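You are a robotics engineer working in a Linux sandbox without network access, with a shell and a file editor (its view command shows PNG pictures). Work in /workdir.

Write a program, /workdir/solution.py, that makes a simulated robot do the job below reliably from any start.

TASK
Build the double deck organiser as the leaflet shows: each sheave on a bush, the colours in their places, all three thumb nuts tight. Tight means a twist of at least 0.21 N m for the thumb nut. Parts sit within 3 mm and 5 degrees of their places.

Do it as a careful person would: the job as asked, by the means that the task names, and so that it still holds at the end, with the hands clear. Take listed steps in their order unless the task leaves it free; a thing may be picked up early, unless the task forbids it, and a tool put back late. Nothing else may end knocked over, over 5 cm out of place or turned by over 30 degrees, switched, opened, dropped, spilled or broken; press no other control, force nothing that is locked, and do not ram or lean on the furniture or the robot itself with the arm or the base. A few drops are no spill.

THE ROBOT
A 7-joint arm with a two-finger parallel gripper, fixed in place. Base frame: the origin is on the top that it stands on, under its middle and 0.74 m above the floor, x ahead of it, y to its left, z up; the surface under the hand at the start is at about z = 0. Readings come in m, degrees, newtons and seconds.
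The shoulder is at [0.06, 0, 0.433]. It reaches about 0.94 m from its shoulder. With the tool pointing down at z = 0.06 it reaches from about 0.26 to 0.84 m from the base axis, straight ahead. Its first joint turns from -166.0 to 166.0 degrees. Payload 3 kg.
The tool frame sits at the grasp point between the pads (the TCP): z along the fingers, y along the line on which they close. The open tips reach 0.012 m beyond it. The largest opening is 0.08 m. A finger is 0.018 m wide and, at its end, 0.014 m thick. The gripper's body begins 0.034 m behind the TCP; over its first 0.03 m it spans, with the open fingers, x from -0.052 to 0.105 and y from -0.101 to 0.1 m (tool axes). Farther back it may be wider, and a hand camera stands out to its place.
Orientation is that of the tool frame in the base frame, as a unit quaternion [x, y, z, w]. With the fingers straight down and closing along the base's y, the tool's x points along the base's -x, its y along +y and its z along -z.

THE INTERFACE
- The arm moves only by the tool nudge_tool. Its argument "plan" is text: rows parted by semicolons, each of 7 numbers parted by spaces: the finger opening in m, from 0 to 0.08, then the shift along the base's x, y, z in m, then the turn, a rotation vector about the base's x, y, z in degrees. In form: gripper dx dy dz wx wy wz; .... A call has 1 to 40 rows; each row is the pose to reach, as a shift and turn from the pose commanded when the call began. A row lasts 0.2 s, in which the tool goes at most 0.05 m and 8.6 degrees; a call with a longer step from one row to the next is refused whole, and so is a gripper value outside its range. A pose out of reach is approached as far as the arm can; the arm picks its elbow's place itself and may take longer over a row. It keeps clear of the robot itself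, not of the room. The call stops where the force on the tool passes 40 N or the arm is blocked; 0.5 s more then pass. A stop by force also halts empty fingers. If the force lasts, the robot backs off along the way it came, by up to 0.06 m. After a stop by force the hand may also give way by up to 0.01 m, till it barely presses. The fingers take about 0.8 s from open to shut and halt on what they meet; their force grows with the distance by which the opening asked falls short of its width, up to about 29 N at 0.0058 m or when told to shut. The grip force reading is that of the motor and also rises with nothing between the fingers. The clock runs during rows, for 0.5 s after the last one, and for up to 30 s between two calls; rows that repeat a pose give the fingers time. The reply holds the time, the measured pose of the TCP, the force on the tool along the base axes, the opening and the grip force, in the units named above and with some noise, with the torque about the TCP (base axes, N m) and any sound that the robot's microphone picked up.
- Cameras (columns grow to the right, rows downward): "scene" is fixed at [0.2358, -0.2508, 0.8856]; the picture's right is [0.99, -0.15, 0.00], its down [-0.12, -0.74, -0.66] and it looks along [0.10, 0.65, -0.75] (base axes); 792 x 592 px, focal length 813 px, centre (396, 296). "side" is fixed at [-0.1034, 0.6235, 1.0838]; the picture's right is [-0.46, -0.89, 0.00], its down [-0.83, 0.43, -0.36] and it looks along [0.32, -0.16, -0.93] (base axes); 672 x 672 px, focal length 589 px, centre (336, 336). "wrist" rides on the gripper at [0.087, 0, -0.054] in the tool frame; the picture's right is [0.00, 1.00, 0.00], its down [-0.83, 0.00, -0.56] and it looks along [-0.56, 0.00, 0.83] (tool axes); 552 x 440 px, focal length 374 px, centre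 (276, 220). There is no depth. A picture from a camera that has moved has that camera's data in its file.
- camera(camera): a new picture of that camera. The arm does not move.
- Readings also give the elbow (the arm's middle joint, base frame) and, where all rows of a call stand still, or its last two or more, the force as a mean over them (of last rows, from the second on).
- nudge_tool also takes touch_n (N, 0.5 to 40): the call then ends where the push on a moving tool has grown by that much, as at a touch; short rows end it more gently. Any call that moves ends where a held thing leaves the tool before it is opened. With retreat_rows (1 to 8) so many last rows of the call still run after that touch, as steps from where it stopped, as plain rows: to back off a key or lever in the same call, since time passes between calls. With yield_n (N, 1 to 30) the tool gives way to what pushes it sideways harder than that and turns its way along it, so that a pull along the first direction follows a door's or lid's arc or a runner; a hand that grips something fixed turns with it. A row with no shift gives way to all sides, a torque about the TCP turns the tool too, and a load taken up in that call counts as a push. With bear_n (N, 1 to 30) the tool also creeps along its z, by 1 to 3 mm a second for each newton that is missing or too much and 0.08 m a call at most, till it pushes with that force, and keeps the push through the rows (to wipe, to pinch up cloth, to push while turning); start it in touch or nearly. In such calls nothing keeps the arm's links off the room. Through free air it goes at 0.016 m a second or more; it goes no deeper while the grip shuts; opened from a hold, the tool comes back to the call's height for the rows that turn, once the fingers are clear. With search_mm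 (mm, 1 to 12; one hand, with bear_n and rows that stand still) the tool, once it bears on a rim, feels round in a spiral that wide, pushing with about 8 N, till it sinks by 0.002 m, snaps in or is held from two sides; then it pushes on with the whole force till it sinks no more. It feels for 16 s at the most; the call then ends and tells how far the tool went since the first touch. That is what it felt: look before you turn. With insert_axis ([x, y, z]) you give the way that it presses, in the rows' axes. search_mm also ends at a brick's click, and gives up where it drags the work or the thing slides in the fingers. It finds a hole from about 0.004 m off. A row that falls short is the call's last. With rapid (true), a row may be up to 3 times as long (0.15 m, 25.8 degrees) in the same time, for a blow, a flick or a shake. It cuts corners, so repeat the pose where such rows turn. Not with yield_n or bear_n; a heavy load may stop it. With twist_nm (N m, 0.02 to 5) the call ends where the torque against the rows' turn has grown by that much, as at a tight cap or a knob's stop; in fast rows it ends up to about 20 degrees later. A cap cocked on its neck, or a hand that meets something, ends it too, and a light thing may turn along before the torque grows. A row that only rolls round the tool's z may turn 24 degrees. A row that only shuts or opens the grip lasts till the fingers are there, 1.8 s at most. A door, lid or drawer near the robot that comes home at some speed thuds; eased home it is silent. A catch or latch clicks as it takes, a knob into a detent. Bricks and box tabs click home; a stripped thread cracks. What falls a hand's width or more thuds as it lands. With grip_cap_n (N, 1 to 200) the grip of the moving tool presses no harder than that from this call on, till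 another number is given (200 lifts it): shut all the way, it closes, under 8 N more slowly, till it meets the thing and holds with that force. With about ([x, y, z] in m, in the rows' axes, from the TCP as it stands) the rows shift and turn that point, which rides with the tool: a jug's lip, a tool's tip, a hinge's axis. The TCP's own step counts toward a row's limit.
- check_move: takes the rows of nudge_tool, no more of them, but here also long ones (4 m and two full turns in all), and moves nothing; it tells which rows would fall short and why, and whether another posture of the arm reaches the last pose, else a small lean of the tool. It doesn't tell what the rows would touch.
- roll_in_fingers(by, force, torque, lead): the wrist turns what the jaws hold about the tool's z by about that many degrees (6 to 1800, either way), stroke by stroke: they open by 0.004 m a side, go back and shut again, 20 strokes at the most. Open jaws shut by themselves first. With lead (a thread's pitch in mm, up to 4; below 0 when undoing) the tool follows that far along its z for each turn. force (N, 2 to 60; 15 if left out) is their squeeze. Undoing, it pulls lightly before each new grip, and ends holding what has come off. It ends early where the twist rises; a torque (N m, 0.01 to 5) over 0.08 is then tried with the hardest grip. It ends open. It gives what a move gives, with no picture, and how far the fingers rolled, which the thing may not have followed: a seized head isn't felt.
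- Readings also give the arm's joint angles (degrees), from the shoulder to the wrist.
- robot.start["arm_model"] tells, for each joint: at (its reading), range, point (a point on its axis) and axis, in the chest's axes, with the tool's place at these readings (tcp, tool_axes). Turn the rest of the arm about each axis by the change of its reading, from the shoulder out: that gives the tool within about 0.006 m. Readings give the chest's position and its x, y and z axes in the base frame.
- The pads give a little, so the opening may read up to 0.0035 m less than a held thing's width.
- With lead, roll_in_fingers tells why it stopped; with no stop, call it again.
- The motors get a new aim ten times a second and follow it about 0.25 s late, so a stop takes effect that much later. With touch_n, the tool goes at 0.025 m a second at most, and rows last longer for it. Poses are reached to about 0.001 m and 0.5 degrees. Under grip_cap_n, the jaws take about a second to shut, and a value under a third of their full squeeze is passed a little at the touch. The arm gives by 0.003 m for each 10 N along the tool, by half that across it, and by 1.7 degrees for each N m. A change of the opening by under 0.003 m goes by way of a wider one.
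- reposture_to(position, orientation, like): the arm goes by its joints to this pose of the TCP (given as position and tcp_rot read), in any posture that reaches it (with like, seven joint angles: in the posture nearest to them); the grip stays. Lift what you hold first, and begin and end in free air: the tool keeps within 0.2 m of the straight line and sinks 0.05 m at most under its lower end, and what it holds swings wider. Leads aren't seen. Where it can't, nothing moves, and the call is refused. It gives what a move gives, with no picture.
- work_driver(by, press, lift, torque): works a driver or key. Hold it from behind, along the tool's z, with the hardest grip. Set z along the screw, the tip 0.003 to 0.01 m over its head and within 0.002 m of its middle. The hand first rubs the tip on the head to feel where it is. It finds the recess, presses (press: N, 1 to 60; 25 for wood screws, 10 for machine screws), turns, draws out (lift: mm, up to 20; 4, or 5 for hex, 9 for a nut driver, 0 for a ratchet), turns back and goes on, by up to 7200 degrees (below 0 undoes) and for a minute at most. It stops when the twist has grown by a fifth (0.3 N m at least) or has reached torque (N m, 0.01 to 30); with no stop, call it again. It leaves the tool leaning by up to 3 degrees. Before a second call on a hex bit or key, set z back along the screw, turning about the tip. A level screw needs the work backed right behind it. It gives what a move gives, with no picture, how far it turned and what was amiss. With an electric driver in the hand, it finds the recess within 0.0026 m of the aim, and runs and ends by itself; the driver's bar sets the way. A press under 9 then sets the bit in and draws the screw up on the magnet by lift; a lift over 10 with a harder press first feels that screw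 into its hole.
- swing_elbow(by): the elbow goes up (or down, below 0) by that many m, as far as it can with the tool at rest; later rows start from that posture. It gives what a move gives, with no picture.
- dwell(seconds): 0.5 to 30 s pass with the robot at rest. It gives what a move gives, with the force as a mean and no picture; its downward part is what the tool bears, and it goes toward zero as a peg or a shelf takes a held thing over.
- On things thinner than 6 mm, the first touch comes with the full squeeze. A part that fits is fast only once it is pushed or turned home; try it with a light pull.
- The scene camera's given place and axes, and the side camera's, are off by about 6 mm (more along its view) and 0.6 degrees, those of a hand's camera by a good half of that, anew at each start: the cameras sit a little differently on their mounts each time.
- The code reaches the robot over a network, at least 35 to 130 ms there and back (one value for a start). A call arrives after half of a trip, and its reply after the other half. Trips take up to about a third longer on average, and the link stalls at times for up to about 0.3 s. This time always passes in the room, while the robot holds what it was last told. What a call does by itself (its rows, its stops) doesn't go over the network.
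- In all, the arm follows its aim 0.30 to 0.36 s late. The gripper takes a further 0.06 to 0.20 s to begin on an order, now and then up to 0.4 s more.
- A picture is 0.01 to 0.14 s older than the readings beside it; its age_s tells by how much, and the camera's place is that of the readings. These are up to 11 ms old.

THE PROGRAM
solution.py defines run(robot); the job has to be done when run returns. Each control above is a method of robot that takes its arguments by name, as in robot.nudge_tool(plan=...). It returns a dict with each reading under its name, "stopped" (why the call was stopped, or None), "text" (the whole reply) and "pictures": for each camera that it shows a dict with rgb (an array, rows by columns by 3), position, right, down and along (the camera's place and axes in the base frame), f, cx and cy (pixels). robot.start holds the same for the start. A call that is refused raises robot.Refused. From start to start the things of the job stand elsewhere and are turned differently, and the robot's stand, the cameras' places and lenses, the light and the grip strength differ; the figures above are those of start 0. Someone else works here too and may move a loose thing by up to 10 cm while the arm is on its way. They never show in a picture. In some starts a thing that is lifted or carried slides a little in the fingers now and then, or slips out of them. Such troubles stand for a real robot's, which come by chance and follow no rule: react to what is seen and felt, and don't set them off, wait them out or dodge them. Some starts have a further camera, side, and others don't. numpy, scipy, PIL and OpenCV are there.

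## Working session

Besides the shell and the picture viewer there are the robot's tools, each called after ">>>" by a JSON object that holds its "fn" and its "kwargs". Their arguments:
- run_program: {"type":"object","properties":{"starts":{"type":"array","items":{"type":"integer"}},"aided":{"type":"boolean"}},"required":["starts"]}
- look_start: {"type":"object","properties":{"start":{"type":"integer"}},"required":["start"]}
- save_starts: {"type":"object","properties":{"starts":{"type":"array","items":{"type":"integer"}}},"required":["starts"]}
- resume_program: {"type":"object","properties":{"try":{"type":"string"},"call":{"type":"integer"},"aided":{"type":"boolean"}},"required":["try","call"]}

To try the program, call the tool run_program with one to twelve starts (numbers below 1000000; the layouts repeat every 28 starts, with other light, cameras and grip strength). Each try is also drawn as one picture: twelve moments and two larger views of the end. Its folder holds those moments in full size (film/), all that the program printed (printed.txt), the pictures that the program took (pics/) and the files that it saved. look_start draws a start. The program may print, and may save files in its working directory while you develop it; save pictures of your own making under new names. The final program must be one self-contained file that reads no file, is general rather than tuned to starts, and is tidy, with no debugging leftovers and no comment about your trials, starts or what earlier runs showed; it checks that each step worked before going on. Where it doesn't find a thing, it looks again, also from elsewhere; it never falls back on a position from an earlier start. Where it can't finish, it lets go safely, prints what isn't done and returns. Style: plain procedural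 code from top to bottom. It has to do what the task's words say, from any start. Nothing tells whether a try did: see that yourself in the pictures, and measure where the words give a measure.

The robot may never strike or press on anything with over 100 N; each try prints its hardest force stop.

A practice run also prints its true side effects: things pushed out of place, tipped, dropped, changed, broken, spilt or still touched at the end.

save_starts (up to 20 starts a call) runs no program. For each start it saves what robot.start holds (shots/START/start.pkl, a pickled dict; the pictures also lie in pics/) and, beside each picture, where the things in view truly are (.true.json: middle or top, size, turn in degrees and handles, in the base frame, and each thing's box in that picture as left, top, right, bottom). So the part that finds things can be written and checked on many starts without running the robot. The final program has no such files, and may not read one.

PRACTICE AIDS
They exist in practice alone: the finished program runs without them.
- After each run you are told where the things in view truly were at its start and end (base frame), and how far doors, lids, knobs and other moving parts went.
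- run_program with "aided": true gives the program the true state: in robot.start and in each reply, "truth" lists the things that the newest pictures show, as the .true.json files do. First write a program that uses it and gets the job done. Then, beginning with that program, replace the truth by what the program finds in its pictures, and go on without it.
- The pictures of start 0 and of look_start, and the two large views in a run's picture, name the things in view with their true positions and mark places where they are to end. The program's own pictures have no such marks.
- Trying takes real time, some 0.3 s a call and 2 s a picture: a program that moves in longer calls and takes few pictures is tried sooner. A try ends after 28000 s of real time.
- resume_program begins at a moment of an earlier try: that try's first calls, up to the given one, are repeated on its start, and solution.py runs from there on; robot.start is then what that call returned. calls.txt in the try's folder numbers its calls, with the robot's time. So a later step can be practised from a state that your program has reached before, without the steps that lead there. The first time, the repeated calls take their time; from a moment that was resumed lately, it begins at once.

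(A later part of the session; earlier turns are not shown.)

```bash
cd /workdir && cat src/h_plan.py
```

```text
# ---------------------------------------------------------------- finding a way

def hand_points(opening, with_gap=False):
    """Points on the fingers, the gripper, its camera and the wrist; also on the gap between the tips if asked."""
    finger = np.concatenate([block((-0.009, opening / 2, z - 0.012), (0.009, opening / 2 + thick, z), 0.006)
                             for z, thick in FINGER])
    gap = [block((-0.008, -opening / 2, 0.01), (0.008, opening / 2, TIP), 0.008)] if with_gap else []
    return np.concatenate([finger, finger * [1, -1, 1], *gap, block(*CAMERA_BODY, 0.007) @ CAMERA_AXES.T + CAMERA_IN_TOOL,
                           *(block(low, high, 0.009) for low, high in HAND),
                           drum(0.046, -0.15, -0.105, 0.015), drum(0.055, -0.29, -0.15, 0.02)])


def solid_heights(job, without=None):
    """How high everything solid stands but one part; the thin studs and the open rack are left out."""
    solids = job["built"] + [body(part) for part in job["parts"] if part is not without]
    return np.maximum(heights_of(job["room"], solids), job["room"]["fixed"])


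def height_map(job, without=None):
    """How high everything stands but the part that is to be gripped; -1 over bare table."""
    heights = np.maximum(solid_heights(job, without), job["room"]["studs"])
    on_rack = without and without["kind"] == "plate" and body(without)[:, 2].min() > RACK_TOP - 0.003
    return heights if on_rack else np.maximum(heights, job["room"]["rack"])


def with_margins(heights):
    return [cv2.dilate(heights, disc(round(margin / CELL))) + margin for margin in MARGINS]


def clearance(room, levels, points, poses):
    """For each pose, the widest margin by which these points of the tool keep off everything."""
    margins = np.zeros(len(poses))
    for batch in np.array_split(np.arange(len(poses)), 1 + len(poses) // 200) if len(poses) else []:
        world = np.float32(points) @ np.float32(tool_axes(poses[batch])).transpose(0, 2, 1)
        world += poses[batch, None, :3]
        under = np.ravel_multi_index(cells(room, world), levels[0].shape)
        passed = sum((world[..., 2] > level.take(under)).all(axis=1) for level in levels)
        margins[batch] = np.r_[0.0, MARGINS][passed * (world[..., 2].min(axis=1) > 0.001)]
    return margins


def in_sight(room, heights, eyes, target):
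    points = target + np.geomspace(0.02, 1.0, 80)[:, None, None] * (eyes - target)
    return (points[..., 2] > heights[cells(room, points)]).all(axis=0)


def without_hidden(room, heights, view, height):
    """The view without the pixels in which something higher hides what lies at this height."""
    rows, columns = view["free"].shape
    ways = rays(view, np.mgrid[0:columns:2, 0:rows:2].T.reshape(-1, 2))
    ways /= ways[:, 2:].clip(None, -0.05)
    hidden = np.any([heights[cells(room, view["eye"] + ways * (level - view["eye"][2]))] > level
                     for level in height + np.arange(0.005, 0.075, 0.003)], axis=0)
    hidden = cv2.resize(np.uint8(hidden).reshape(-1, (columns + 1) // 2), (columns, rows))
    return dict(view, free=view["free"] & (hidden == 0))


def wrist_reach(poses):
    axes = tool_axes(poses)
    flange = poses[:, :3] - 0.21 * axes[..., 2] - SHOULDER
    inward = -flange + axes[..., 2] * (flange * axes[..., 2]).sum(axis=1, keepdims=True)
    return np.linalg.norm(flange + 0.088 * inward / np.linalg.norm(inward, axis=1, keepdims=True), axis=1)


def arm_strain(poses):
    """How far the wrist would be outside the range in which the arm is at ease; much more where it is out of reach."""
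    reach = wrist_reach(poses)
    return abs(reach - reach.clip(*EASY_REACH)) + 30 * abs(reach - reach.clip(*FULL_REACH))


def lifted(pose, height):
    """The pose at this height or more, moved out from the robot where the arm cannot fold so tightly."""
    outward = turn_z(bearing(pose[:3] - SHOULDER))[:, 0]
    poses = np.array([shifted(pose, max(height - pose[2], 0.0) * UP + way * outward) for way in np.arange(0.0, 0.2, 0.005)])
    return poses[np.argmax(wrist_reach(poses) > FULL_REACH[0] + 0.005)] if height > pose[2] else pose


def pose_costs(job, levels, points, poses):
    """What speaks against each pose: a small margin, a strained arm, a lean, a long turn and having failed before."""
    failed = sum((abs(poses - pose) < (0.008, 0.008, 0.004, 14, 7, 7)).all(axis=1) for pose in job["failed"])
    return (0.016 / clearance(job["room"], levels, points, poses).clip(1e-6) + 80 * arm_strain(poses)
            + abs(poses[:, 3:] - [job["pose"][3], 0.0, 0.0]) @ [1 / 300, 1 / 12, 1 / 20] + 4 * failed)


def cheapest_first(choices):
    return sorted(choices, key=lambda choice: choice["cost"])


def way_is_clear(job, levels, points, stops):
    """A wide margin all the way; only its ends may be as tight as they are."""
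    legs = []
    for start, goal in zip(stops, stops[1:]):
        length = np.linalg.norm(goal[:3] - start[:3]) + np.radians(abs(goal[3:] - start[3:])) @ [0.11, 0.25, 0.25]
        legs.append(between(start, goal, np.linspace(0, 1, 2 + int(length / 0.012))))
    poses = np.concatenate(legs)
    margins = clearance(job["room"], levels, points, poses)
    needed = np.full(len(poses), MARGINS[-1])
    for end in (0, -1):
        needed[np.linalg.norm(poses[:, :2] - poses[end, :2], axis=1) < 0.04] = 0.0
    tight = max(min(margins[0], margins[-1]) - 0.0021, 0.001 * (margins[0] > 0))
    return (margins >= np.maximum(needed, tight)).all() and margins[-1] > 0


def find_way(job, goal, then=()):
    """Stops on the lowest clear way to a goal, turning over the base if there is no room elsewhere."""
    start = job["pose"]
    points = hand_points(job["reading"]["opening"])
    if job["held"]:
        points = np.r_[points, job["held"]["points"]]
    levels = with_margins(height_map(job))
    refused = []
    for height in min(start[2], goal[2]) + np.array([0.0, 0.03, 0.07, 0.12, 0.18, 0.25, 0.32]):
        first, last = lifted(start, height), lifted(goal, height)
        hubs = [np.r_[job["base"][:2] * share, max(height, 0.15)] for share in (1.0, 0.75)]
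        for middle in [[], *([np.r_[hub, start[3:]], np.r_[hub, goal[3:]]] for hub in hubs)]:
            stops = [start, first, *middle, last, goal]
            stops = [stop for before, stop in zip(stops, stops[1:]) if abs(stop - before).max() > 1e-4] or [goal]
            if refused.count(len(middle)) < 3 and way_is_clear(job, levels, points, [start, *stops]):
                reason = objection(job, [*stops, *then])
                if not reason or "no clear posture" in reason:
                    return None if reason else stops
                refused.append(len(middle))
    return None


def follow(job, stops):
    return all(move(job, stop, 0.03) for stop in stops)


def coax(job, place):
    """Go straight to a place, turning the hand back wherever the last joint is at its end."""
    for _ in range(6):
        if move(job, np.r_[place, job["pose"][3:]], 0.03):
            return True
        ease = np.clip(job["reading"]["joint angles"][6] + np.mean(YAW_RANGE), -20, 20)
        move(job, job["pose"] + [0, 0, 0, ease, 0, 0], touch_n=5.0)
    return False


def unwind(job):
    """Bring an arm that has twisted itself back to its easy posture, high over the table."""
    angle = bearing(job["base"])
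    pose = np.r_[turn_z(angle) @ [0.42, 0.0, 0.36], angle, 0.0, 0.0]
    if coax(job, lifted(job["pose"], pose[2])[:3]) and coax(job, pose[:3]):
        try:
            job["reading"] = job["robot"].reposture_to(
                position=pose[:3].tolist(), orientation=Rotation.from_matrix(tool_axes(pose)).as_quat().tolist(),
                like=[angle, -10.0, 0.0, 152.0, 0.0, 38.0, 0.0])
            adopt_measured_pose(job)
        except job["robot"].Refused:
            print("the arm keeps its posture")


def go_to_best(job, choices, hover):
    """Go so high over the best of these choices that the arm can reach. None if there is none."""
    if choices and not job["held"] and abs(job["reading"]["joint angles"][2]) > 120:
        unwind(job)
    if job["reading"]["elbow"][2] < 0.5:
        job["reading"] = job["robot"].swing_elbow(by=0.25)
    for again in (False, True):
        refused = []
        for choice in choices:
            pose = choice["pose"]
            if len(refused) < 12 and not any((abs(pose - other) < (0.04, 0.04, 0.04, 18, 7, 10)).all() for other in refused):
                stops = find_way(job, lifted(pose, pose[2] + hover), [pose] if hover else [])
                if stops:
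                    return choice if follow(job, stops) else None
                refused.append(pose)
        if again or not refused or abs(job["reading"]["joint angles"][2]) < 60:
            return None
        unwind(job)


def look_round(job, target, height, count):
    """Pictures of a place from several sides, each unlike those before."""
    heights = height_map(job)
    poses = np.array([viewpoint(target, height + rise, yaw, tilt)
                      for rise in (0.0, 0.06, 0.14) for yaw in range(0, 360, 15) for tilt in (0, 15, 30)])
    eyes = poses[:, :3] + tool_axes(poses) @ CAMERA_IN_TOOL
    turned = poses[:, 3] - np.degrees(np.arctan2(poses[:, 1], poses[:, 0])) - np.mean(YAW_RANGE)
    good = ((clearance(job["room"], with_margins(heights), hand_points(job["reading"]["opening"]), poses) == MARGINS[-1])
            & in_sight(job["room"], solid_heights(job), eyes, target + 0.014 * UP) & (abs(turned) < np.ptp(YAW_RANGE) / 2)
            & (arm_strain(poses) < 0.2))
    hidden = np.mean([~in_sight(job["room"], heights, eyes, target + point) for point in drum(0.008, 0, 0, 0.007)], axis=0)
    costs = 10 * eyes[:, 2] + 80 * arm_strain(poses) + poses[:, 5] / 50 + 2 * hidden
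    views = []
    for _ in range(count):
        order = np.argsort(costs + abs(poses[:, 3] - job["pose"][3]) / 150)
        if not go_to_best(job, [{"pose": poses[n]} for n in order if good[n]], 0.0):
            break
        views.append(view_with_table(job))
        costs += 30 * (0.6 * height - np.linalg.norm((eyes - views[-1]["eye"])[:, :2], axis=1)).clip(0)
    return views


def view_with_table(job):
    view = take_view(job)
    return dict(view, table=bare_table(view, job["tint"]), telling=view["free"])


# ---------------------------------------------------------------- choosing how to handle a part

def stud_through(job, part):
    """The stud that passes through a part, if any."""
    studs = [0.0] if part["kind"] == "plate" else STUDS
    on = [stud for stud in studs if np.hypot(*(on_base(job["base"], [stud, 0, 0]) - part["at"])[:2]) < WIDTH[part["kind"]] / 5]
    return on[0] if on and body(part)[:, 2].min() < STUD_TOP - 0.004 else None


def lean_in_hand(part, poses):
    """The tilt at which a part, gripped at these poses, would be upright."""
    axis = part["axes"][:, 2] @ tool_axes(poses)
    lean = np.degrees(np.arctan2(axis[:, 0], -axis[:, 2]))
    return lean if part["kind"] == "nut" else wrap(2 * lean - 24) / 2 + 12


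def grip_turns(part, tilts):
    """Turns of the tool with the jaws across a part or, for a ring on its rim, on its faces: (poses, widths)."""
    axis = part["axes"][:, 2] * np.copysign(1.0, part["axes"][2, 2])
    first = bearing(part["axes"][:, 0] if part["kind"] == "plate" or axis[2] > 0.9999 else axis)
    poses = turned_poses(yaws_round(part["at"], first, 180.0 if part["kind"] == "plate" else 5.0), [0.0], tilts)
    sideways = tool_axes(poses)[..., 1] @ axis
    on_faces = abs(sideways) > 0.99 * np.hypot(*axis[:2]) + (axis[2] > 0.4)
    poses[:, 4] = np.where(on_faces, np.degrees(np.arcsin(axis[2])) * np.sign(sideways),
                           np.degrees(np.arctan2(-sideways, axis[2] + 1e-3)))
    good = abs(poses[:, 4]) < 16
    if part["kind"] == "plate":
        good = abs(poses[:, 4]) < 33
        poses[:, 4] -= poses[:, 4].clip(-22, 22) * (body(part)[:, 2].min() < 0.006 or abs(axis[2]) < 0.97)
        poses[:, 5] -= lean_in_hand(part, poses * [1, 1, 1, 1, 1, 0])
    return poses[good], np.where(on_faces, HEIGHT[part["kind"]], WIDTH[part["kind"]])[good]


def grip_offsets(part, width, awkward):
    """Where the open jaws may be, from a part's middle: (cost, along, aside, lift, opening), best first."""
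    plate = part["kind"] == "plate"
    far = 0.013 if width == WIDTH["sheave"] else 0.0065
    ways = ((0.012, 0.024, 0.05, 0.075) if plate else (0.004, far))[:None if awkward else 1 + plate]
    alongs = (0.0, *ways, *-np.array(ways))
    asides = [(0.0, 0.006, 0.0), (0.0, 0.003, 0.5)]
    if awkward or plate:
        asides += [(share * (0.037 - width / 2), 0.003, 1.5 + abs(share)) for share in (0.5, -0.5, 1.0, -1.0)]
    lifts = (0.0,) if part["sure"] or not awkward else (0.0, 0.0028) if plate else (0.0, 0.003, 0.006)
    return sorted((cost + (50 if plate else 300) * abs(along) + 900 * lift, along, aside, lift, min(width + 2 * (gap + abs(aside)), 0.08))
                  for along in alongs for aside, gap, cost in asides for lift in lifts)


def placed_for_grip(part, turns, width, along, aside, lift):
    """These turns of the tool with the pads on a part; those that would barely catch it are left out."""
    kind, axes = part["kind"], tool_axes(turns)
    on_faces = width < WIDTH[kind]
    middle = part["at"] + part["axes"][:, 2] * (COLLAR[1] / 2 if kind == "nut" and not on_faces else 0.0)
    ahead = frames(np.tile(part["axes"][:, 2] if kind == "plate" else UP, (len(turns), 1)), axes[..., 1])[..., 1]
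    pads = middle + along * ahead - aside * axes[..., 1]
    depth = abs(axes[:, 2]) @ [0.009, 0.0, PAD]
    if kind == "plate":
        low_edge = pads[:, 2] - PLATE[1] * abs(axes[..., 1] @ part["axes"][:, 2])
        tips, top = np.maximum(low_edge - 0.0035, 0.0018) + lift, low_edge + 0.003
    else:
        tips = np.maximum(pads[:, 2] - depth, body(part)[:, 2].min() + 0.003) + lift
        top = part["at"][2] + (0.4 * WIDTH[kind] if on_faces else abs(part["axes"][2, 2]) * HEIGHT[kind] / 2)
    pads[:, 2] = tips + depth
    return np.column_stack([pads - axes[..., 2] * (TIP - PAD), turns[:, 3:]])[tips < top - 0.0025]


def grip_choices(job, part, awkward):
    """Ways to grip a part that keep clear of everything else, best first."""
    heights = height_map(job, part)
    levels, choices = with_margins(heights), []
    plate, upright = part["kind"] == "plate", part["axes"][2, 2] > 0.9999
    turns, widths = grip_turns(part, [0] if not awkward else TILTS[:7] if plate else TILTS)
    for width in np.unique(widths):
        for cost, along, aside, lift, opening in grip_offsets(part, width, awkward):
            poses = placed_for_grip(part, turns[widths == width], width, along, aside, lift)
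            if not len(poses) or sum(choice["cost"] < cost + 4 for choice in choices) > 30:
                continue
            costs = cost + pose_costs(job, levels, hand_points(opening, stud_through(job, part) is None), poses)
            lean = lean_in_hand(part, poses)
            square = (abs(lean) < 1.0) & (abs(tool_axes(poses)[..., 1] @ part["axes"][:, 2]) < 0.03) & (
                abs(along) < 0.03 if plate else upright and lift < 0.004 and abs(along) < 0.007)
            askew = abs(lean - lean.clip(min(TILTS), max(TILTS))) if width == WIDTH[part["kind"]] else 90.0
            eyes = poses[:, :3] + HOVER * UP + tool_axes(poses) @ CAMERA_IN_TOOL
            hidden = ~in_sight(job["room"], heights, eyes, part["at"] + 0.008 * UP) & part["sure"]
            totals = costs + 3 * hidden + (6.0 if plate else 2.0) * ~square + askew / 6
            choices += [{"cost": totals[n], "pose": poses[n], "opening": opening, "width": width,
                         "square": square[n], "hidden": hidden[n]} for n in np.flatnonzero(costs < 20)]
    return cheapest_first(choices)


def roominess(job, without=None):
    """How good each cell is for a part to lie in, and which cells are bare table."""
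    room, grid = job["room"], job["room"]["grid"]
    bare = cv2.morphologyEx(room["bare"].astype(np.uint8), cv2.MORPH_CLOSE, disc(20)) > 0
    bare &= room["open"] & (height_map(job, without) < 0)
    space = CELL * cv2.distanceTransform(bare.astype(np.uint8), cv2.DIST_L2, 5)
    reach = np.linalg.norm(grid, axis=2)
    return (space.clip(0, 0.07) - 0.08 * np.linalg.norm(grid[..., :2] - 0.8 * job["base"][:2], axis=2)
            - 0.5 * abs(reach - reach.clip(0.38, 0.62))), bare


def drag_ways(job, part):
    """The straight ways along which a part can slide, each as a list of ever longer (shift, cost)."""
    room, plate = job["room"], part["kind"] == "plate"
    worth, _ = roominess(job, part)
    inner = part["at"] + (0.75 if plate else 0.9) * (body(part) - part["at"])
    if plate:
        inner += np.outer((inner - part["at"]) @ part["axes"][:, 0] / 4, part["axes"][:, 0])
    grips = part["at"] + np.outer([-0.07, 0.0, 0.07], part["axes"][:, 0]) * plate
    firm, loose = height_map(dict(job, parts=[]), part), solid_heights(job, part)
    ways = []
    for angle in np.r_[job["base"][2] + np.arange(0, 360, 22.5), bearing(part["axes"][:, 0]) + np.array([0, 180])]:
        shifts = np.outer(np.r_[0.0, DRAGS] * (2.5 if plate else 1.0), turn_z(angle)[:, 0])
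        met, pushed = ((inner[:, 2] + 0.003 < heights[cells(room, inner + shifts[:, None])]).sum(axis=1) for heights in (firm, loose))
        blocked, pushes = np.maximum.accumulate(met) > 1.1 * met[0] + 12 * plate, np.maximum.accumulate(pushed) > 1.1 * pushed[0]
        gains = worth[cells(room, grips + shifts[:, None])].mean(axis=1) + 0.3 * np.r_[0.0, DRAGS]
        ways.append(list(zip(shifts[~blocked], (4 * pushes - 200 * (gains - gains[0]))[~blocked]))[1:])
    return ways


def drag_choices(job, part, opening, side):
    """Ways to put a finger tip, or both shut, on a part and draw it toward more room."""
    levels, points = with_margins(height_map(job, part)), hand_points(opening)
    poses = turned_poses(yaws_round(part["at"], 0.0, 5.0), ROLLS, TILTS + STEEP_TILTS)
    axes = tool_axes(poses)
    corners = np.column_stack([-np.sign(axes[:, 2, :2].round(3)) * [0.009, 0.007 if side else 0.014], np.full(len(poses), TIP)])
    corners[:, 1] += side * (opening / 2 + 0.007)
    rise = min(HEIGHT[part["kind"]] / max(abs(part["axes"][2, 2]), 0.01), WIDTH[part["kind"]]) / 2
    poses[:, :3] = part["at"] + rise * UP - np.einsum("ijk,ik->ij", axes, corners)
    if part["kind"] == "sheave" and part["axes"][2, 2] > 0.9:
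        poses[:, :2] -= 0.017 * axes[:, :2, 2] / np.linalg.norm(axes[:, :2, 2], axis=1, keepdims=True).clip(0.01)
    poses = poses[arm_strain(poses) < 0.3]
    costs = pose_costs(job, levels, points, poses)
    best = np.argsort(costs)[:min(150, np.count_nonzero(costs < 25))]
    poses, costs, choices = poses[best], costs[best] + abs(side), []
    for way in drag_ways(job, part):
        margins = MARGINS[-1]
        for shift, cost in way:
            margins = np.minimum(margins, clearance(job["room"], levels, points, shifted(poses, shift)))
            choices += [{"cost": costs[n] + 0.008 / margins[n] + cost, "pose": poses[n], "opening": opening, "way": shift}
                        for n in np.flatnonzero(margins)]
    return choices


def set_down_choices(job):
    """Poses that put the held part on a clear spot of the table, as nearly upright as may be, best first."""
    held, grid = job["held"], job["room"]["grid"]
    worth, bare = roominess(job)
    levels = with_margins(np.where(bare, -1.0, height_map(job).clip(0.004)).astype(np.float32))
    hand = hand_points(held["width"] + 0.008)
    choices = []
    for cell in peaks(worth, 15, -1.0)[:10]:
        poses = turned_poses(yaws_round(grid[cell], 0.0, 10.0), [0.0], [*TILTS, np.clip(held["lean"], min(TILTS), max(TILTS))])
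        axes = tool_axes(poses)
        poses[:, :3] = grid[cell] - axes @ held["offset"]
        poses[:, 2] = 0.0012 - np.minimum((axes[:, 2] @ held["points"].T).min(axis=1), (axes[:, 2] @ hand.T).min(axis=1) - 0.001)
        rising = axes[:, 2] @ held["axes"][:, 2]
        askew = np.degrees(np.arccos((rising if held["part"]["kind"] == "nut" else abs(rising)).clip(-1, 1)))
        costs = pose_costs(job, levels, np.r_[hand, held["points"]], poses) - 40 * worth[cell]
        totals = costs + np.minimum(askew, 48 + abs(askew - 90)) / 6
        choices += [{"cost": totals[n], "pose": poses[n]} for n in np.flatnonzero(costs < 20)]
    return cheapest_first(choices)
```

```bash
cd /workdir && sed -n 1,290p src/i_work.py
```

```text
# ---------------------------------------------------------------- keeping track of the parts

def forget(job, part):
    job["parts"] = [other for other in job["parts"] if other is not part]


def missing(job, name):
    return sum(part["name"] == name for part in job["parts"]) < sum(step[0] == name for step in job["steps"])


def level_finds(job, views, centre, half, with_plates):
    """The parts that these views show standing level round a place, unless something hides them."""
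    found = find_rings(views, centre, half, 0.001, job["tint"])
    if with_plates:
        found += find_plates(views, centre, half, 0.002, job["tint"])
    heights, eyes = solid_heights(dict(job, parts=[])), np.array([view["eye"] for view in views])
    return [part for part in sift_finds(job, found) if in_sight(job["room"], heights, eyes, part["at"] + 0.014 * UP).any()]


def update_parts(job, views, found):
    """Forget the parts that have left their places, and take in the finds that make up for missing ones."""
    for part in job["parts"]:
        table, seen = table_votes(views, 0.7 * body(part)[None] + 0.3 * part["at"])
        doubted = table.sum() > 0.3 * seen.sum() + 3 or any(
            other["name"] == part["name"] and overlap(part, other) for other in found)
        if doubted and pin_down(views, part, 0.004)["score"] < 0.35:
            forget(job, part)
    for part in found:
        if missing(job, part["name"]) and not any(overlap(part, other) for other in job["parts"]):
            job["parts"].append(part)


def could_lie(job, kind, places):
    """For each place, whether a part's middle could be there: clear of the solid things, and borne by something."""
    under = cells(job["room"], places)
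    floor = solid_heights(job).clip(0)[under]
    support = cv2.dilate(height_map(job).clip(0), disc(15))[under]
    return ((places[:, 2] > floor + HEIGHT[kind] / 2 - 0.003) & (places[:, 2] < support + WIDTH[kind] / 2 + 0.005)
            & (np.hypot(*places[:, :2].T) < 0.95))


def believable(job, views, found, least):
    """The finds that fit the pictures and what is known of the table; of those in one place, the best."""
    kept = []
    for part, possible in zip(found, could_lie(job, found[0]["kind"], np.array([part["at"] for part in found]))):
        if (possible and part["score"] > least + 0.15 * (part["kind"] == "plate") and has_its_colour(views, part)
                and all(np.linalg.norm(part["at"] - other["at"]) > 0.012 for other in kept)):
            kept.append(part)
    return kept


def without_false_edges(job, view, kind, target):
    """The view without what could pass for a part: long edges for a ring, the leaflets for a plate."""
    if kind == "plate":
        return without_hidden(job["room"], cv2.dilate(job["room"]["fixed"], disc(5)) + 0.008, view, 0.0)
    return without_long_edges(view, kind, target)


def find_fallen(job, views, name, centre):
    """The likeliest parts of this name round a place, in any pose."""
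    kind = name.split()[-1]
    grid = level_grid(centre, 0.1 if kind == "plate" else 0.22, 0.004, HEIGHT[kind] / 2)
    spots = (grid[:, :, None] + np.arange(0.0, 0.095, 0.004)[:, None] * UP).reshape(-1, 3)
    spots = spots[could_lie(job, kind, spots)]
    if not len(spots):
        return []
    views = [without_false_edges(job, view, kind, centre) for view in views]
    if kind == "plate":
        found = believable(job, views, find_poses(views, name, *poses_on_holes(views, job["base"], centre)), 0.3)
        if found:
            return found
    else:
        spots = spots[np.argsort(-roundness(views, kind, spots))[:{"bush": 3000, "nut": 5000, "sheave": 15000}[kind]]]
    poses = scattered_poses(kind, spots, min(40000 + 10 * len(spots), 160000), job["base"][2], 20.0)
    return believable(job, views, find_poses(views, name, *poses), 0.3)


def refit(job, views, part):
    """The whole pose of a part, from close views of where it was expected. None if it is not there."""
    spots = part["at"] + np.mgrid[-3:4, -3:4, -3:4].reshape(3, -1).T * 0.004
    views = [without_hidden(job["room"], solid_heights(job), without_false_edges(job, view, part["kind"], part["at"]), part["at"][2])
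             for view in views]
    poses = scattered_poses(part["kind"], spots, 12000, bearing(part["axes"][:, 0]), 3.0)
    found = believable(job, views, find_poses(views, part["name"], *poses), 0.4)
    return dict(found[0], tries=part["tries"]) if found else None


def inspect(job, part):
    """Look at a part closely from three sides. None if it is not there."""
    forget(job, part)
    views = look_round(job, part["at"], part["at"][2] + 0.17, 3)
    seen = refit(job, views, part) if views else None
    trace(job, "inspect", views=[views], part=part, seen=seen, name=part["name"], parts=job["parts"], built=job["built"])
    if seen:
        job["parts"].append(seen)
        carve_rack(job["room"], views, seen)
    return seen


def search_places(job, centre):
    """Places to look at, from a centre outward over the table."""
    grid = level_grid(centre, 0.6, 0.2, 0.008, job["base"][2]).reshape(-1, 3)
    near_table = cv2.dilate((job["room"]["bare"] & job["room"]["open"]).astype(np.uint8), disc(40))[cells(job["room"], grid)]
    heights = solid_heights(job)[cells(job["room"], grid)]
    places = grid[(near_table > 0) & (heights < 0.1) & (np.linalg.norm(grid[:, :2] - job["base"][:2], axis=1) < 0.55)]
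    return [np.r_[centre[:2], 0.008], *sorted(places, key=lambda place: np.linalg.norm(place[:2] - centre[:2]))[:14]]


def search(job, name):
    """Look for a part where it was last, and then farther off. None if it is nowhere to be seen."""
    centre = job["base"] if job["lost"] is None else job["lost"]
    job["lost"], ruled_out = None, []
    set_fingers(job, 0.08)
    for place in search_places(job, centre):
        place[2] += np.clip(height_map(job)[cells(job["room"], place)], 0.0, STUD_TOP)
        views = look_round(job, place, 0.32, 3)
        if not views:
            continue
        found = level_finds(job, views, place, 0.26, "plate" in name)
        known = [id(part) for part in job["parts"]]
        update_parts(job, views, found)
        for fallen in (False, True):
            if fallen:
                candidates = find_fallen(job, views, name, place)
            else:
                candidates = [part for part in job["parts"] if part["name"] == name and id(part) not in known]
            trace(job, "search", views=[views], found=candidates, name=name, place=np.round(place, 3), parts=job["parts"], built=job["built"])
            for candidate in candidates[:3]:
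                forget(job, candidate)
                if all(np.linalg.norm(candidate["at"] - other) > 0.008 for other in ruled_out):
                    part = inspect(job, candidate)
                    if part:
                        return part
                    ruled_out.append(candidate["at"])
    return None


def look_from_above(job, part):
    """The part as the camera shows it from over the grip. None unless that is plainly it."""
    views = [view_with_table(job)]
    seen = pin_down(views, part, 0.006)
    trace(job, "close", views=[views], part=part, seen=seen, shift=np.round(1e3 * (seen["at"] - part["at"]), 1))
    if seen["score"] < 0.55 or not has_its_colour(views, seen):
        return None
    forget(job, part)
    job["parts"].append(seen)
    return seen


def next_part(job, name, stud):
    """The part of this name to deal with next, freshly seen from close by. None if it is not found."""
    alike = [part for part in job["parts"] if part["name"] == name]
    if missing(job, name) and (job["lost"] is not None or not alike):
        part = search(job, name)
        return part if part and stud_through(job, part) in (None, stud) else None
    if not alike:
        return None
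    part = min(alike, key=lambda part: ({stud: 0, None: 1}.get(stud_through(job, part), 2), 0.5 * part["sure"]
                                        + 0.1 * part["tries"] + np.linalg.norm(part["at"][:2] - job["base"][:2])))
    choice = part["sure"] and hover_to_grip(job, part)
    seen = (choice and not choice["hidden"] and look_from_above(job, part)) or inspect(job, part)
    job["lost"] = None if seen else part["at"]
    return seen


# ---------------------------------------------------------------- picking up and setting down

def holds(job):
    return job["reading"]["opening"] > 0.003


def holds_squarely(job):
    return job["held"]["square"] and abs(job["reading"]["opening"] + 0.001 - job["held"]["width"]) < 0.003


def held_part(job):
    """The held part, where the fingers have it now."""
    axes = measured_axes(job)
    return dict(job["held"]["part"], at=job["reading"]["position"] + axes @ job["held"]["offset"], axes=axes @ job["held"]["axes"])


def check_for_loss(job):
    if job["held"] and not holds(job):
        print("the", job["held"]["part"]["name"], "left the fingers")
        trace(job, "LOSS", name=job["held"]["part"]["name"], pose=np.round(job["pose"], 3))
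        job["lost"], job["held"] = job["pose"][:3].copy(), None


def lower(job, pose, touch, step):
    """Go down to a pose, or till something is in the way. True if the tool got there."""
    return move(job, pose, step, touch_n=touch) or job["pose"][2] < pose[2] + 0.001


def rise_to(job, height):
    for _ in range(2):
        if job["pose"][2] < height - 0.002:
            move(job, lifted(job["pose"], height), 0.02)
            check_for_loss(job)


def view_of_hand(job):
    view = take_view(job)
    view["free"][:] = True
    return view


def close_on(job, part, width, square):
    """Shut the fingers on a part and note where it is between them. True if they hold it."""
    if abs(set_fingers(job, 0.0) + 0.001 - width) > (0.003 if square else 0.005):
        set_fingers(job, min(max(width, job["reading"]["opening"]) + 0.008, 0.08))
        return False
    axes = measured_axes(job)
    offset = (part["at"] - job["reading"]["position"]) @ axes * [1, 0, 1]
    job["held"] = {"part": part, "offset": offset, "axes": axes.T @ part["axes"], "width": width, "square": square,
                   "points": (body(part) - part["at"]) @ axes + offset, "grip": job["pose"].copy(),
                   "lean": lean_in_hand(part, job["pose"][None])[0]}
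    if square:
        job["held"]["axes"] = TOOL_DOWN
    return True


def check_grip(job):
    """See where along the pads the part has come to lie."""
    view, expected = view_of_hand(job), held_part(job)
    seen = pin_down([view], expected, 0.006)
    shift = (seen["at"] - expected["at"]) @ measured_axes(job) * (seen["score"] > 0.35)
    trace(job, "inhand", view=view, part=expected, shift=np.round(1e3 * shift, 2), score=round(seen["score"], 2))
    job["held"]["seen"] = job["held"]["offset"] + shift
    job["held"]["offset"][0] += shift[0] * (1.0 if abs(shift[0]) > 0.0012 else 0.5)


def check_slide(job):
    """See whether the part has slid down between the pads, and allow for it."""
    view, part = view_of_hand(job), held_part(job)
    drops = np.arange(-0.001, 0.012, 0.00025)
    places = job["reading"]["position"] + measured_axes(job) @ job["held"]["seen"] - drops[:, None] * UP
    scores = pose_scores([view], part["kind"], places, np.tile(part["axes"], (len(drops), 1, 1)), False)
    trace(job, "slide", view=view, part=part, drop=round(1e3 * drops[scores.argmax()], 2), score=round(scores.max(), 2))
    if scores.max() > 0.3 and drops[scores.argmax()] > 0.0008:
        job["held"]["offset"][2] += drops[scores.argmax()]


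def hover_over(job, choices):
    """Go over the best of these choices with the fingers opened to suit. None if there is none."""
    if choices and choices[0]["opening"] < job["opening"] - 0.0005:
        set_fingers(job, choices[0]["opening"])
    choice = go_to_best(job, choices, HOVER)
    if choice and abs(job["opening"] - choice["opening"]) > 0.0005:
        set_fingers(job, choice["opening"])
    return choice


def hover_to_grip(job, part):
    plain = [choice for choice in grip_choices(job, part, False) if choice["cost"] < 5.5 and choice["square"]]
    return hover_over(job, plain) or hover_over(job, grip_choices(job, part, True))


def drag(job, part):
    """Draw a part out of a place where the fingers cannot get round it."""
    choices = [choice for fingers in ((0.0, 0), (0.08, 1), (0.08, -1)) for choice in drag_choices(job, part, *fingers)]
    choice = hover_over(job, cheapest_first(choices))
    trace(job, "drag", name=part["name"], choice=choice)
    if not choice:
        return
    pose = choice["pose"]
    job["failed"].append(pose)
    lower(job, shifted(pose, 0.02 * UP), 4.0, 0.02)
    if not move(job, shifted(pose, -0.004 * UP), 0.002, touch_n=3.0) and job["pose"][2] < pose[2] + 0.015:
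        start = job["pose"].copy()
        send(job, np.array([shifted(start, share * choice["way"]) for share in np.linspace(0, 1, 40)]),
             bear_n=3.0, insert_axis=[0.0, 0.0, -1.0])
        adopt_measured_pose(job)
        part["at"] = part["at"] + (job["pose"] - start)[:3] * [1, 1, 0]
    rise_to(job, pose[2] + HOVER)


def pick(job, part):
    """Grip a part and lift it, or else draw it into the open. True if it is in the hand."""
    choice = hover_to_grip(job, part)
    part["sure"], part["tries"] = False, part["tries"] + 1
    if not choice:
        if stud_through(job, part) is None:
            drag(job, part)
        return False
    pose = choice["pose"]
    trace(job, "grip", name=part["name"], cost=round(choice["cost"], 1), width=choice["width"], opening=round(choice["opening"], 3), square=choice["square"], pose=np.round(pose, 4))
    if (lower(job, shifted(pose, 0.02 * UP), 6.0, 0.02) and lower(job, pose, 4.0, 0.005)
            and close_on(job, part, choice["width"], choice["square"])):
```

```bash
cd /workdir && sed -n 290,540p src/i_work.py; cat src/z_dev.py src/z_drop.py sd.sh mk.sh mkd.sh
```

```text
            and close_on(job, part, choice["width"], choice["square"])):
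        forget(job, part)
        if choice["square"]:
            check_grip(job)
    else:
        job["failed"].append(pose)
    rise_to(job, pose[2] + HOVER)
    return job["held"] is not None


def let_go(job):
    job["held"] = None
    set_fingers(job, min(job["reading"]["opening"] + 0.009, 0.08))


def set_down(job):
    """Put the held part on a clear spot of the table or, failing that, back where it was."""
    choice = go_to_best(job, set_down_choices(job), 0.05)
    if not choice and holds(job):
        choice = go_to_best(job, [{"pose": job["held"]["grip"]}], HOVER)
    trace(job, "setdown", choice=choice, lean=round(job["held"]["lean"]))
    if choice and lower(job, shifted(choice["pose"], 0.015 * UP), 6.0, 0.015):
        lower(job, shifted(choice["pose"], -0.002 * UP), 3.0, 0.003)
    check_for_loss(job)
    if choice and job["held"]:
        job["parts"].append(held_part(job))
        let_go(job)
    rise_to(job, 0.1)


# ---------------------------------------------------------------- putting the parts in their places

def over_stud(job, stud, height, offset):
    """Poses with a point of the tool at a height on a stud's line and the jaws across the row, the nearer first."""
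    place = on_base(job["base"], [stud, 0.0, height])
    yaws = yaw_within_range(job["base"][2] + np.array([0.0, 180.0]), place)
    costs = abs(yaws - job["pose"][3]) + 9 * (abs(yaws - bearing(place) - np.mean(YAW_RANGE)) - 125).clip(0)
    poses = [np.r_[place, yaw, 0.0, 0.0] for yaw in yaws[np.argsort(costs)]]
    return [shifted(pose, -tool_axes(pose) @ offset) for pose in poses]


def go_over_stud(job, stud, height, offset):
    return go_to_best(job, [{"pose": pose} for pose in over_stud(job, stud, height, offset)], 0.0) is not None


def foot(job):
    """The middle of the held part's underside, in the tool's frame."""
    return job["held"]["offset"] + HEIGHT[job["held"]["part"]["kind"]] / 2 * UP


def underside(job):
    return job["reading"]["position"][2] - foot(job)[2]


def bring_over(job, stud):
    """Carry the held part to just over its stud. True if it is still squarely in the hand."""
    if not (holds_squarely(job) and go_over_stud(job, stud, STUD_TOP + 0.018, foot(job)) and holds_squarely(job)):
        return False
    check_slide(job)
    lower(job, over_stud(job, stud, STUD_TOP + 0.004, foot(job))[0], 6.0, 0.006)
    return holds_squarely(job)


def rub(job):
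    """Bear on the held part and work it about a little."""
    angles = np.linspace(0, 6 * np.pi, 36)
    wobble = np.zeros((len(angles), 6))
    wobble[:, 0], wobble[:, 1], wobble[:, 3] = 0.0012 * np.cos(angles), 0.0012 * np.sin(angles), 0.8 * np.sin(1.7 * angles)
    send(job, job["pose"] + abs(np.sin(angles / 6))[:, None] ** 0.5 * wobble, bear_n=8.0)


def feel_down(job, stud, seat):
    """Feel the held part down its stud, working it free where it catches. True if it is well on."""
    kind = job["held"]["part"]["kind"]
    floor = max(NUT_START if kind == "nut" else seat, LOWEST_TCP - foot(job)[2])
    on = {"nut": NUT_START + 0.002, "sheave": seat + HEIGHT["bush"] - 0.004}.get(kind, STUD_TOP - 0.01)
    goal = over_stud(job, stud, floor - 0.001, foot(job))[0]
    catches = 0
    while catches < 4 and holds_squarely(job) and underside(job) > floor + 0.002:
        before = underside(job)
        move(job, goal, 0.003, touch_n=8.0)
        trace(job, "insert", name=job["held"]["part"]["name"], under=round(underside(job), 4), force=job["reading"]["force"], off=np.round(1e3 * (job["reading"]["position"] - goal[:3]), 1))
        if holds_squarely(job) and underside(job) > max(before - 0.001, floor + 0.002):
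            catches += 1
            if catches % 2:
                send(job, np.array([job["pose"]] * 3), bear_n=8.0, search_mm=2.0 if underside(job) < on else 5.0)
            else:
                rub(job)
            adopt_measured_pose(job)
            trace(job, "catch", n=catches, stopped=job["reading"]["stopped"], under=round(underside(job), 4))
        goal[:2] = job["pose"][:2]
    return holds_squarely(job) and underside(job) < on


def feel_top(job, part, stud, seat):
    """Press on a part with the finger tips, either side of the stud. How far is its top above where it belongs?"""
    top = seat + HEIGHT[part["kind"]]
    pose = over_stud(job, stud, top - 0.003, TIP * UP)[0]
    rise_to(job, max(job["pose"][2], top + TIP) + 0.018)
    job["opening"] = 0.028 if part["kind"] == "sheave" else 0.0135
    move(job, np.r_[pose[:2], job["pose"][2], pose[3:]], 0.015)
    set_fingers(job, job["opening"])
    touched = not move(job, pose, 0.003, touch_n=6.0) or job["reading"]["force"][2] > 2.5
    excess = job["reading"]["position"][2] - TIP - top
    trace(job, "feel", name=part["name"], excess=round(1e3 * excess, 1), force=job["reading"]["force"], touched=touched)
    rise_to(job, max(STUD_TOP + 0.04, job["pose"][2] + 0.02))
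    return excess if touched else -1.0


def grip_again(job, part, stud, height):
    """Take hold of a part that sits on its stud with its underside at this height."""
    kind = part["kind"]
    part = dict(part, at=on_base(job["base"], [stud, 0.0, height + HEIGHT[kind] / 2]), axes=turn_z(job["base"][2]))
    pose = over_stud(job, stud, max(height + 0.003 * (kind != "plate"), LOWEST_TCP - TIP), TIP * UP)[0]
    set_fingers(job, WIDTH[kind] + 0.014)
    move(job, np.r_[pose[:2], job["pose"][2], pose[3:]], 0.015)
    return lower(job, pose, 6.0, 0.005) and close_on(job, part, WIDTH[kind], True)


def roll(job, **how):
    """Turn the nut in the fingers. Why that ended early, or None."""
    job["reading"] = job["robot"].roll_in_fingers(force=25, **how)
    job["opening"] = job["reading"]["opening"]
    adopt_measured_pose(job)
    trace(job, "roll", rolled=job["reading"].get("fingers rolled"), stopped=job["reading"]["stopped"], pose=np.round(job["pose"], 4))
    return job["reading"]["stopped"]


def bears_twist(job, stud, seat, twist):
    """Grip the nut afresh and turn it on slowly. True if it resists with this twist."""
    set_fingers(job, 0.04)
    start = over_stud(job, stud, max(seat + 0.003, job["pose"][2] - TIP - 0.001), TIP * UP)[0] + [0, 0, 0, 16, 0, 0]
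    if not move(job, start) or abs(set_fingers(job, 0.0) - WIDTH["nut"]) > 0.004:
        return False
    borne = job["reading"]["ft_torque"][2]
    send(job, job["pose"] - np.arange(1, 41)[:, None] * [0, 0, 0, 0.8, 0, 0], twist_nm=max(twist - borne, 0.02))
    trace(job, "twist", before=borne, turned=round(job["pose"][3] - start[3], 2), stopped=job["reading"]["stopped"], after=job["reading"]["ft_torque"][2])
    return "torque" in (job["reading"]["stopped"] or "")


def screw_down(job, stud, seat):
    """Run the held nut down its stud and tighten it. True if it then bears the twist."""
    lowest = seat + foot(job)[2] - 0.0015
    job["held"] = None
    for _ in range(7):
        turn = (job["pose"][2] - lowest) * 1000 / PITCH * 360
        if roll(job, by=float(np.clip(turn, 180, 1800)), torque=SEATING_TWIST, lead=PITCH if turn > 0 else 0.1):
            break
    return any(bears_twist(job, stud, seat, twist) for twist in TWISTS)


def settle(job, part, stud, seat):
    """Leave a part on its stud and check it, taking it again if it is not home. True once it is."""
    nut = part["kind"] == "nut"
    for tries_left in (3, 2, 1, 0):
        tight = nut and job["held"] is not None and screw_down(job, stud, seat)
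        let_go(job)
        excess = feel_top(job, part, stud, seat)
        if abs(excess) < 0.0013 and tight == nut:
            home = on_base(job["base"], [stud, 0.0, seat + HEIGHT[part["kind"]] / 2])
            job["built"].append(body(dict(part, at=home, axes=turn_z(job["base"][2]))))
            return True
        if not tries_left or excess < -0.002 or not grip_again(job, part, stud, seat + excess):
            break
        if tight:
            roll(job, by=-900, lead=-PITCH)
            set_fingers(job, 0.0)
        if not feel_down(job, stud, seat):
            break
    if not job["held"]:
        job["lost"] = job["pose"][:3].copy()
    return False


def put_on(job, part, stud, seat):
    """One try at getting a part from where it is to its place. True if it is felt to sit there."""
    if stud_through(job, part) == stud and part["axes"][2, 2] > 0.85:
        if not go_over_stud(job, stud, STUD_TOP + 0.035, TIP * UP):
            return False
        forget(job, part)
    elif not (pick(job, part) and bring_over(job, stud) and feel_down(job, stud, seat)):
        return False
    return settle(job, part, stud, seat)


def fit(job, name, stud, seat):
    """Put a part of this name in its place. False if that fails time and again."""
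    job["failed"], unseen = [], 0
    for _ in range(20):
        part = next_part(job, name, stud)
        if part and put_on(job, part, stud, seat):
            return True
        check_for_loss(job)
        rise_to(job, STUD_TOP + 0.04)
        if job["held"]:
            set_down(job)
        unseen = 0 if part else unseen + 1
        if job["held"] or unseen > 4:
            break
    return False


def get_to_know(job):
    """Find the base, the room round it and the parts. False if the base is not clearly seen."""
    base = locate_base(job)
    if base is None:
        return False
    wide, close = survey(job, base, WIDE_LOOKS), survey(job, base, CLOSE_LOOKS)
    matches = match_features(wide + close)
    if len(matches) < 5:
        return False
    job["mount"], base, support = calibrate(wide + close, matches, base)
    if support < 300:
        return False
    job["base"] = base = face_label(wide + close, base)
    job["tint"] = table = table_tint(wide + close, base)
    job["room"] = room = map_room(wide, matches, base, table)
    found = find_rings(wide, base, 0.55, 0.001, table) + find_plates(wide, base, 0.45, 0.002, table)
    job["parts"] = [dict(part, sure=True) for part in sift_finds(job, found)]
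    map_other_things(room, wide, base, job["parts"])
    job["built"] = [on_base(base, block((-x, -y, 0), (x, y, z), 0.05)) for x, y, z in (WOOD, BED)]
    room["studs"] = heights_of(room, [on_base(base, drum(0.004, 0.0, STUD_TOP, 0.004) + [stud, 0, 0]) for stud in STUDS])
    trace(job, "survey", base=np.round(base, 4), support=support, n=len(job["parts"]), views=(wide, close), room=job["room"], parts=job["parts"], mount=job["mount"])
    return True


def build(job):
    if any(get_to_know(job) for _ in range(3)):
        while job["steps"] and fit(job, *job["steps"][0]):
            job["steps"].pop(0)


def leave(job):
    if job["held"]:
        set_down(job)
    rise_to(job, 0.2)


def run(robot):
    steps = [(name, stud, seat) for names, seat in LAYERS for name, stud in zip(names, STUDS if len(names) == 3 else [0.0])]
    job = {"robot": robot, "reading": robot.start, "opening": 0.08, "mount": np.zeros(6), "steps": steps,
           "held": None, "lost": None, "failed": []}
    adopt_measured_pose(job)
    for stage in (build, leave):
        try:
            stage(job)
        except robot.Refused as refusal:
            print("the robot refused a call:", refusal)
    print("not done: " + ", ".join(step[0] for step in steps) if steps else "the organiser is built and its nuts are tight")


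# ---- dev only
import pickle as _pickle, time as _time
np.set_printoptions(suppress=True, linewidth=200)
_N = [0]
_LOG = []
_KEY = {"bush": "axle bush", "nut": "thumb nut"}
def _brief(job, p):
    if not p: return "-"
    s = f"({p['at'][0]:.4f},{p['at'][1]:.4f},{p['at'][2]:.4f} t{np.degrees(np.arccos(np.clip(p['axes'][2, 2], -1, 1))):.0f} s{p['score']:.2f}"
    T = [t for t in job["robot"].truth or [] if t["name"] == _KEY.get(p["name"], p["name"])]
    if T:
        t = min(T, key=lambda t: np.linalg.norm(t["centre"] - p["at"]))
        s += f" err{np.round(1e3 * (p['at'] - t['centre'])).astype(int)} T{t.get('tilt')}"
    return s + ")"
def trace(job, tag, **k):
    _N[0] += 1
    big = {a: b for a, b in k.items() if a in ("view", "views", "room", "found", "part", "parts", "built", "seen", "mount")}
    if big:
        def slim(v): return {a: b for a, b in v.items() if a not in ("table", "telling", "edges")}
        if "view" in big: big["view"] = slim(big["view"])
        if "views" in big: big["views"] = [[slim(v) for v in g] for g in big["views"]]
        if "room" in big: big["room"] = {a: (b.astype(np.float32) if b.dtype == float else b) for a, b in big["room"].items() if a != "grid"}
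        _pickle.dump(dict(k, **big, truth=job["robot"].truth), open(f"d{_N[0]:03d}_{tag}.pkl", "wb"))
    extra = ([f"seen={_brief(job, k['seen'])}"] if "seen" in k else []) + ([" ".join(_brief(job, p) for p in k["found"][:4])] if "found" in k else [])
    if tag == "inspect": extra.insert(0, f"n={len(k['views'][0])} exp={_brief(job, k['part'])}")
    if k.get("choice"): k["choice"] = {a: np.round(b, 3) for a, b in k["choice"].items()}
    print(f"#{_N[0]} {tag}", *(f"{a}={b}" for a, b in k.items() if a not in big), *extra, file=_LOG[0], flush=True)

class _Proxy:
    def __init__(s, r):
        s.r = r; s.start = r.start; s.Refused = r.Refused; s.n = 0; s.truth = r.start.get("truth"); s.t0 = _time.time()
    def __getattr__(s, name):
        f = getattr(s.r, name)
        def call(**k):
            s.n += 1
            if _time.time() - s.t0 > 4200: raise s.Refused("dev time limit")
            r = f(**k)
            if isinstance(r, dict) and r.get("truth"): s.truth = r["truth"]
            if name == "check_move":
                t = r if isinstance(r, str) else r.get("text")
                if "fall short" in t: print(f"  {s.n} check {t[17:220]}", file=_LOG[0], flush=True)
            elif name != "camera":
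                o = {a: b for a, b in k.items() if a != "plan"}
                rows = k.get("plan", "").count(";") + 1
                print(f"  {s.n} {name[:5]} {rows} {o or ''} t{r['clock']:.0f}/{_time.time() - s.t0:.0f} {r['position']} F{r['force']} o{r['opening']} j3 {r['joint angles'][2]:.0f} j7 {r['joint angles'][6]:.0f} el {r['elbow'][2]:.2f}",
                      (r["stopped"] or "").replace("the force on the tool changed by as much as was asked; the commanded pose now lies on the row's line, as far along as the tool got","TOUCH"), *[f"{a}={r[a]}" for a in r if "sound" in a or "heard" in a], "OUT" * ("out of reach" in r["text"]), file=_LOG[0], flush=True)
            return r
        return call

_run = run
def run(robot):
    _LOG.append(open("log.txt", "w"))
    _run(_Proxy(robot))


# ---- dev only: deliberate drops
_PLAN = PLAN_HERE
_send, _bring_over, _put_on = send, bring_over, put_on
def send(job, poses, **options):
    if job.get("armed") is not None and job["held"] and len(poses) > 2:
        k = job["armed"]; job["armed"] -= len(poses)
        if k < len(poses):
            job["armed"] = None
            rows = plan_text(job, poses[:k + 3]).split(";")
            rows = rows[:k] + [f"{min(job['held']['width'] + 0.008, 0.08):.4f} " + r.split(" ", 1)[1] for r in rows[k:]]
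            job["reading"] = job["robot"].nudge_tool(plan=";".join(rows + rows[-1:] * 2))
            adopt_measured_pose(job); set_fingers(job, 0.0)
            trace(job, "DROP", at=np.round(job["pose"], 3), t=job["reading"]["clock"])
            return False
    return _send(job, poses, **options)
def bring_over(job, stud):
    rng = job.setdefault("rng", np.random.default_rng(int(1e5 * abs(job["base"][0] + job["base"][2]))))
    key = len(job["steps"]); first = key not in job.setdefault("carried", set()); job["carried"].add(key)
    if not (first and holds_squarely(job) and rng.random() < _PLAN[job["held"]["part"]["kind"]]): return _bring_over(job, stud)
    job["armed"] = int(rng.integers(1, 15))
    _bring_over(job, stud)
    if job["armed"] is not None and job["held"]:
        job["armed"] = 0; send(job, np.array([job["pose"]] * 3))
    job["armed"] = None
    return False
#!/bin/bash
for d in "$@"; do echo "== $d"; grep "^#" $d/log.txt | grep -v " close \| inhand \| slide \| insert \| roll \| LOSS \| survey " | sed "s/np.float64//g; s/  */ /g; s/name=//; s/exp=([^)]*)//; s/choice=//; s/array//g; s/'//g; s/ plate//; s/cost: //; s/opening/o/; s/pose: //; s/\(place=[^)]*)\).*/\1/; s/width=[^ ]* //" | cut -c1-${W:-130}; done
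#!/bin/bash
cd /workdir; cat src/[a-y]_*.py src/z_dev.py > solution.py; python3 -m py_compile solution.py && python3 -m pyflakes solution.py 2>/dev/null; wc -l solution.py
#!/bin/bash
cd /workdir; ./mk.sh >/dev/null; sed "s/PLAN_HERE/$1/" src/z_drop.py >> solution.py; python3 -m py_compile solution.py && wc -l solution.py
```

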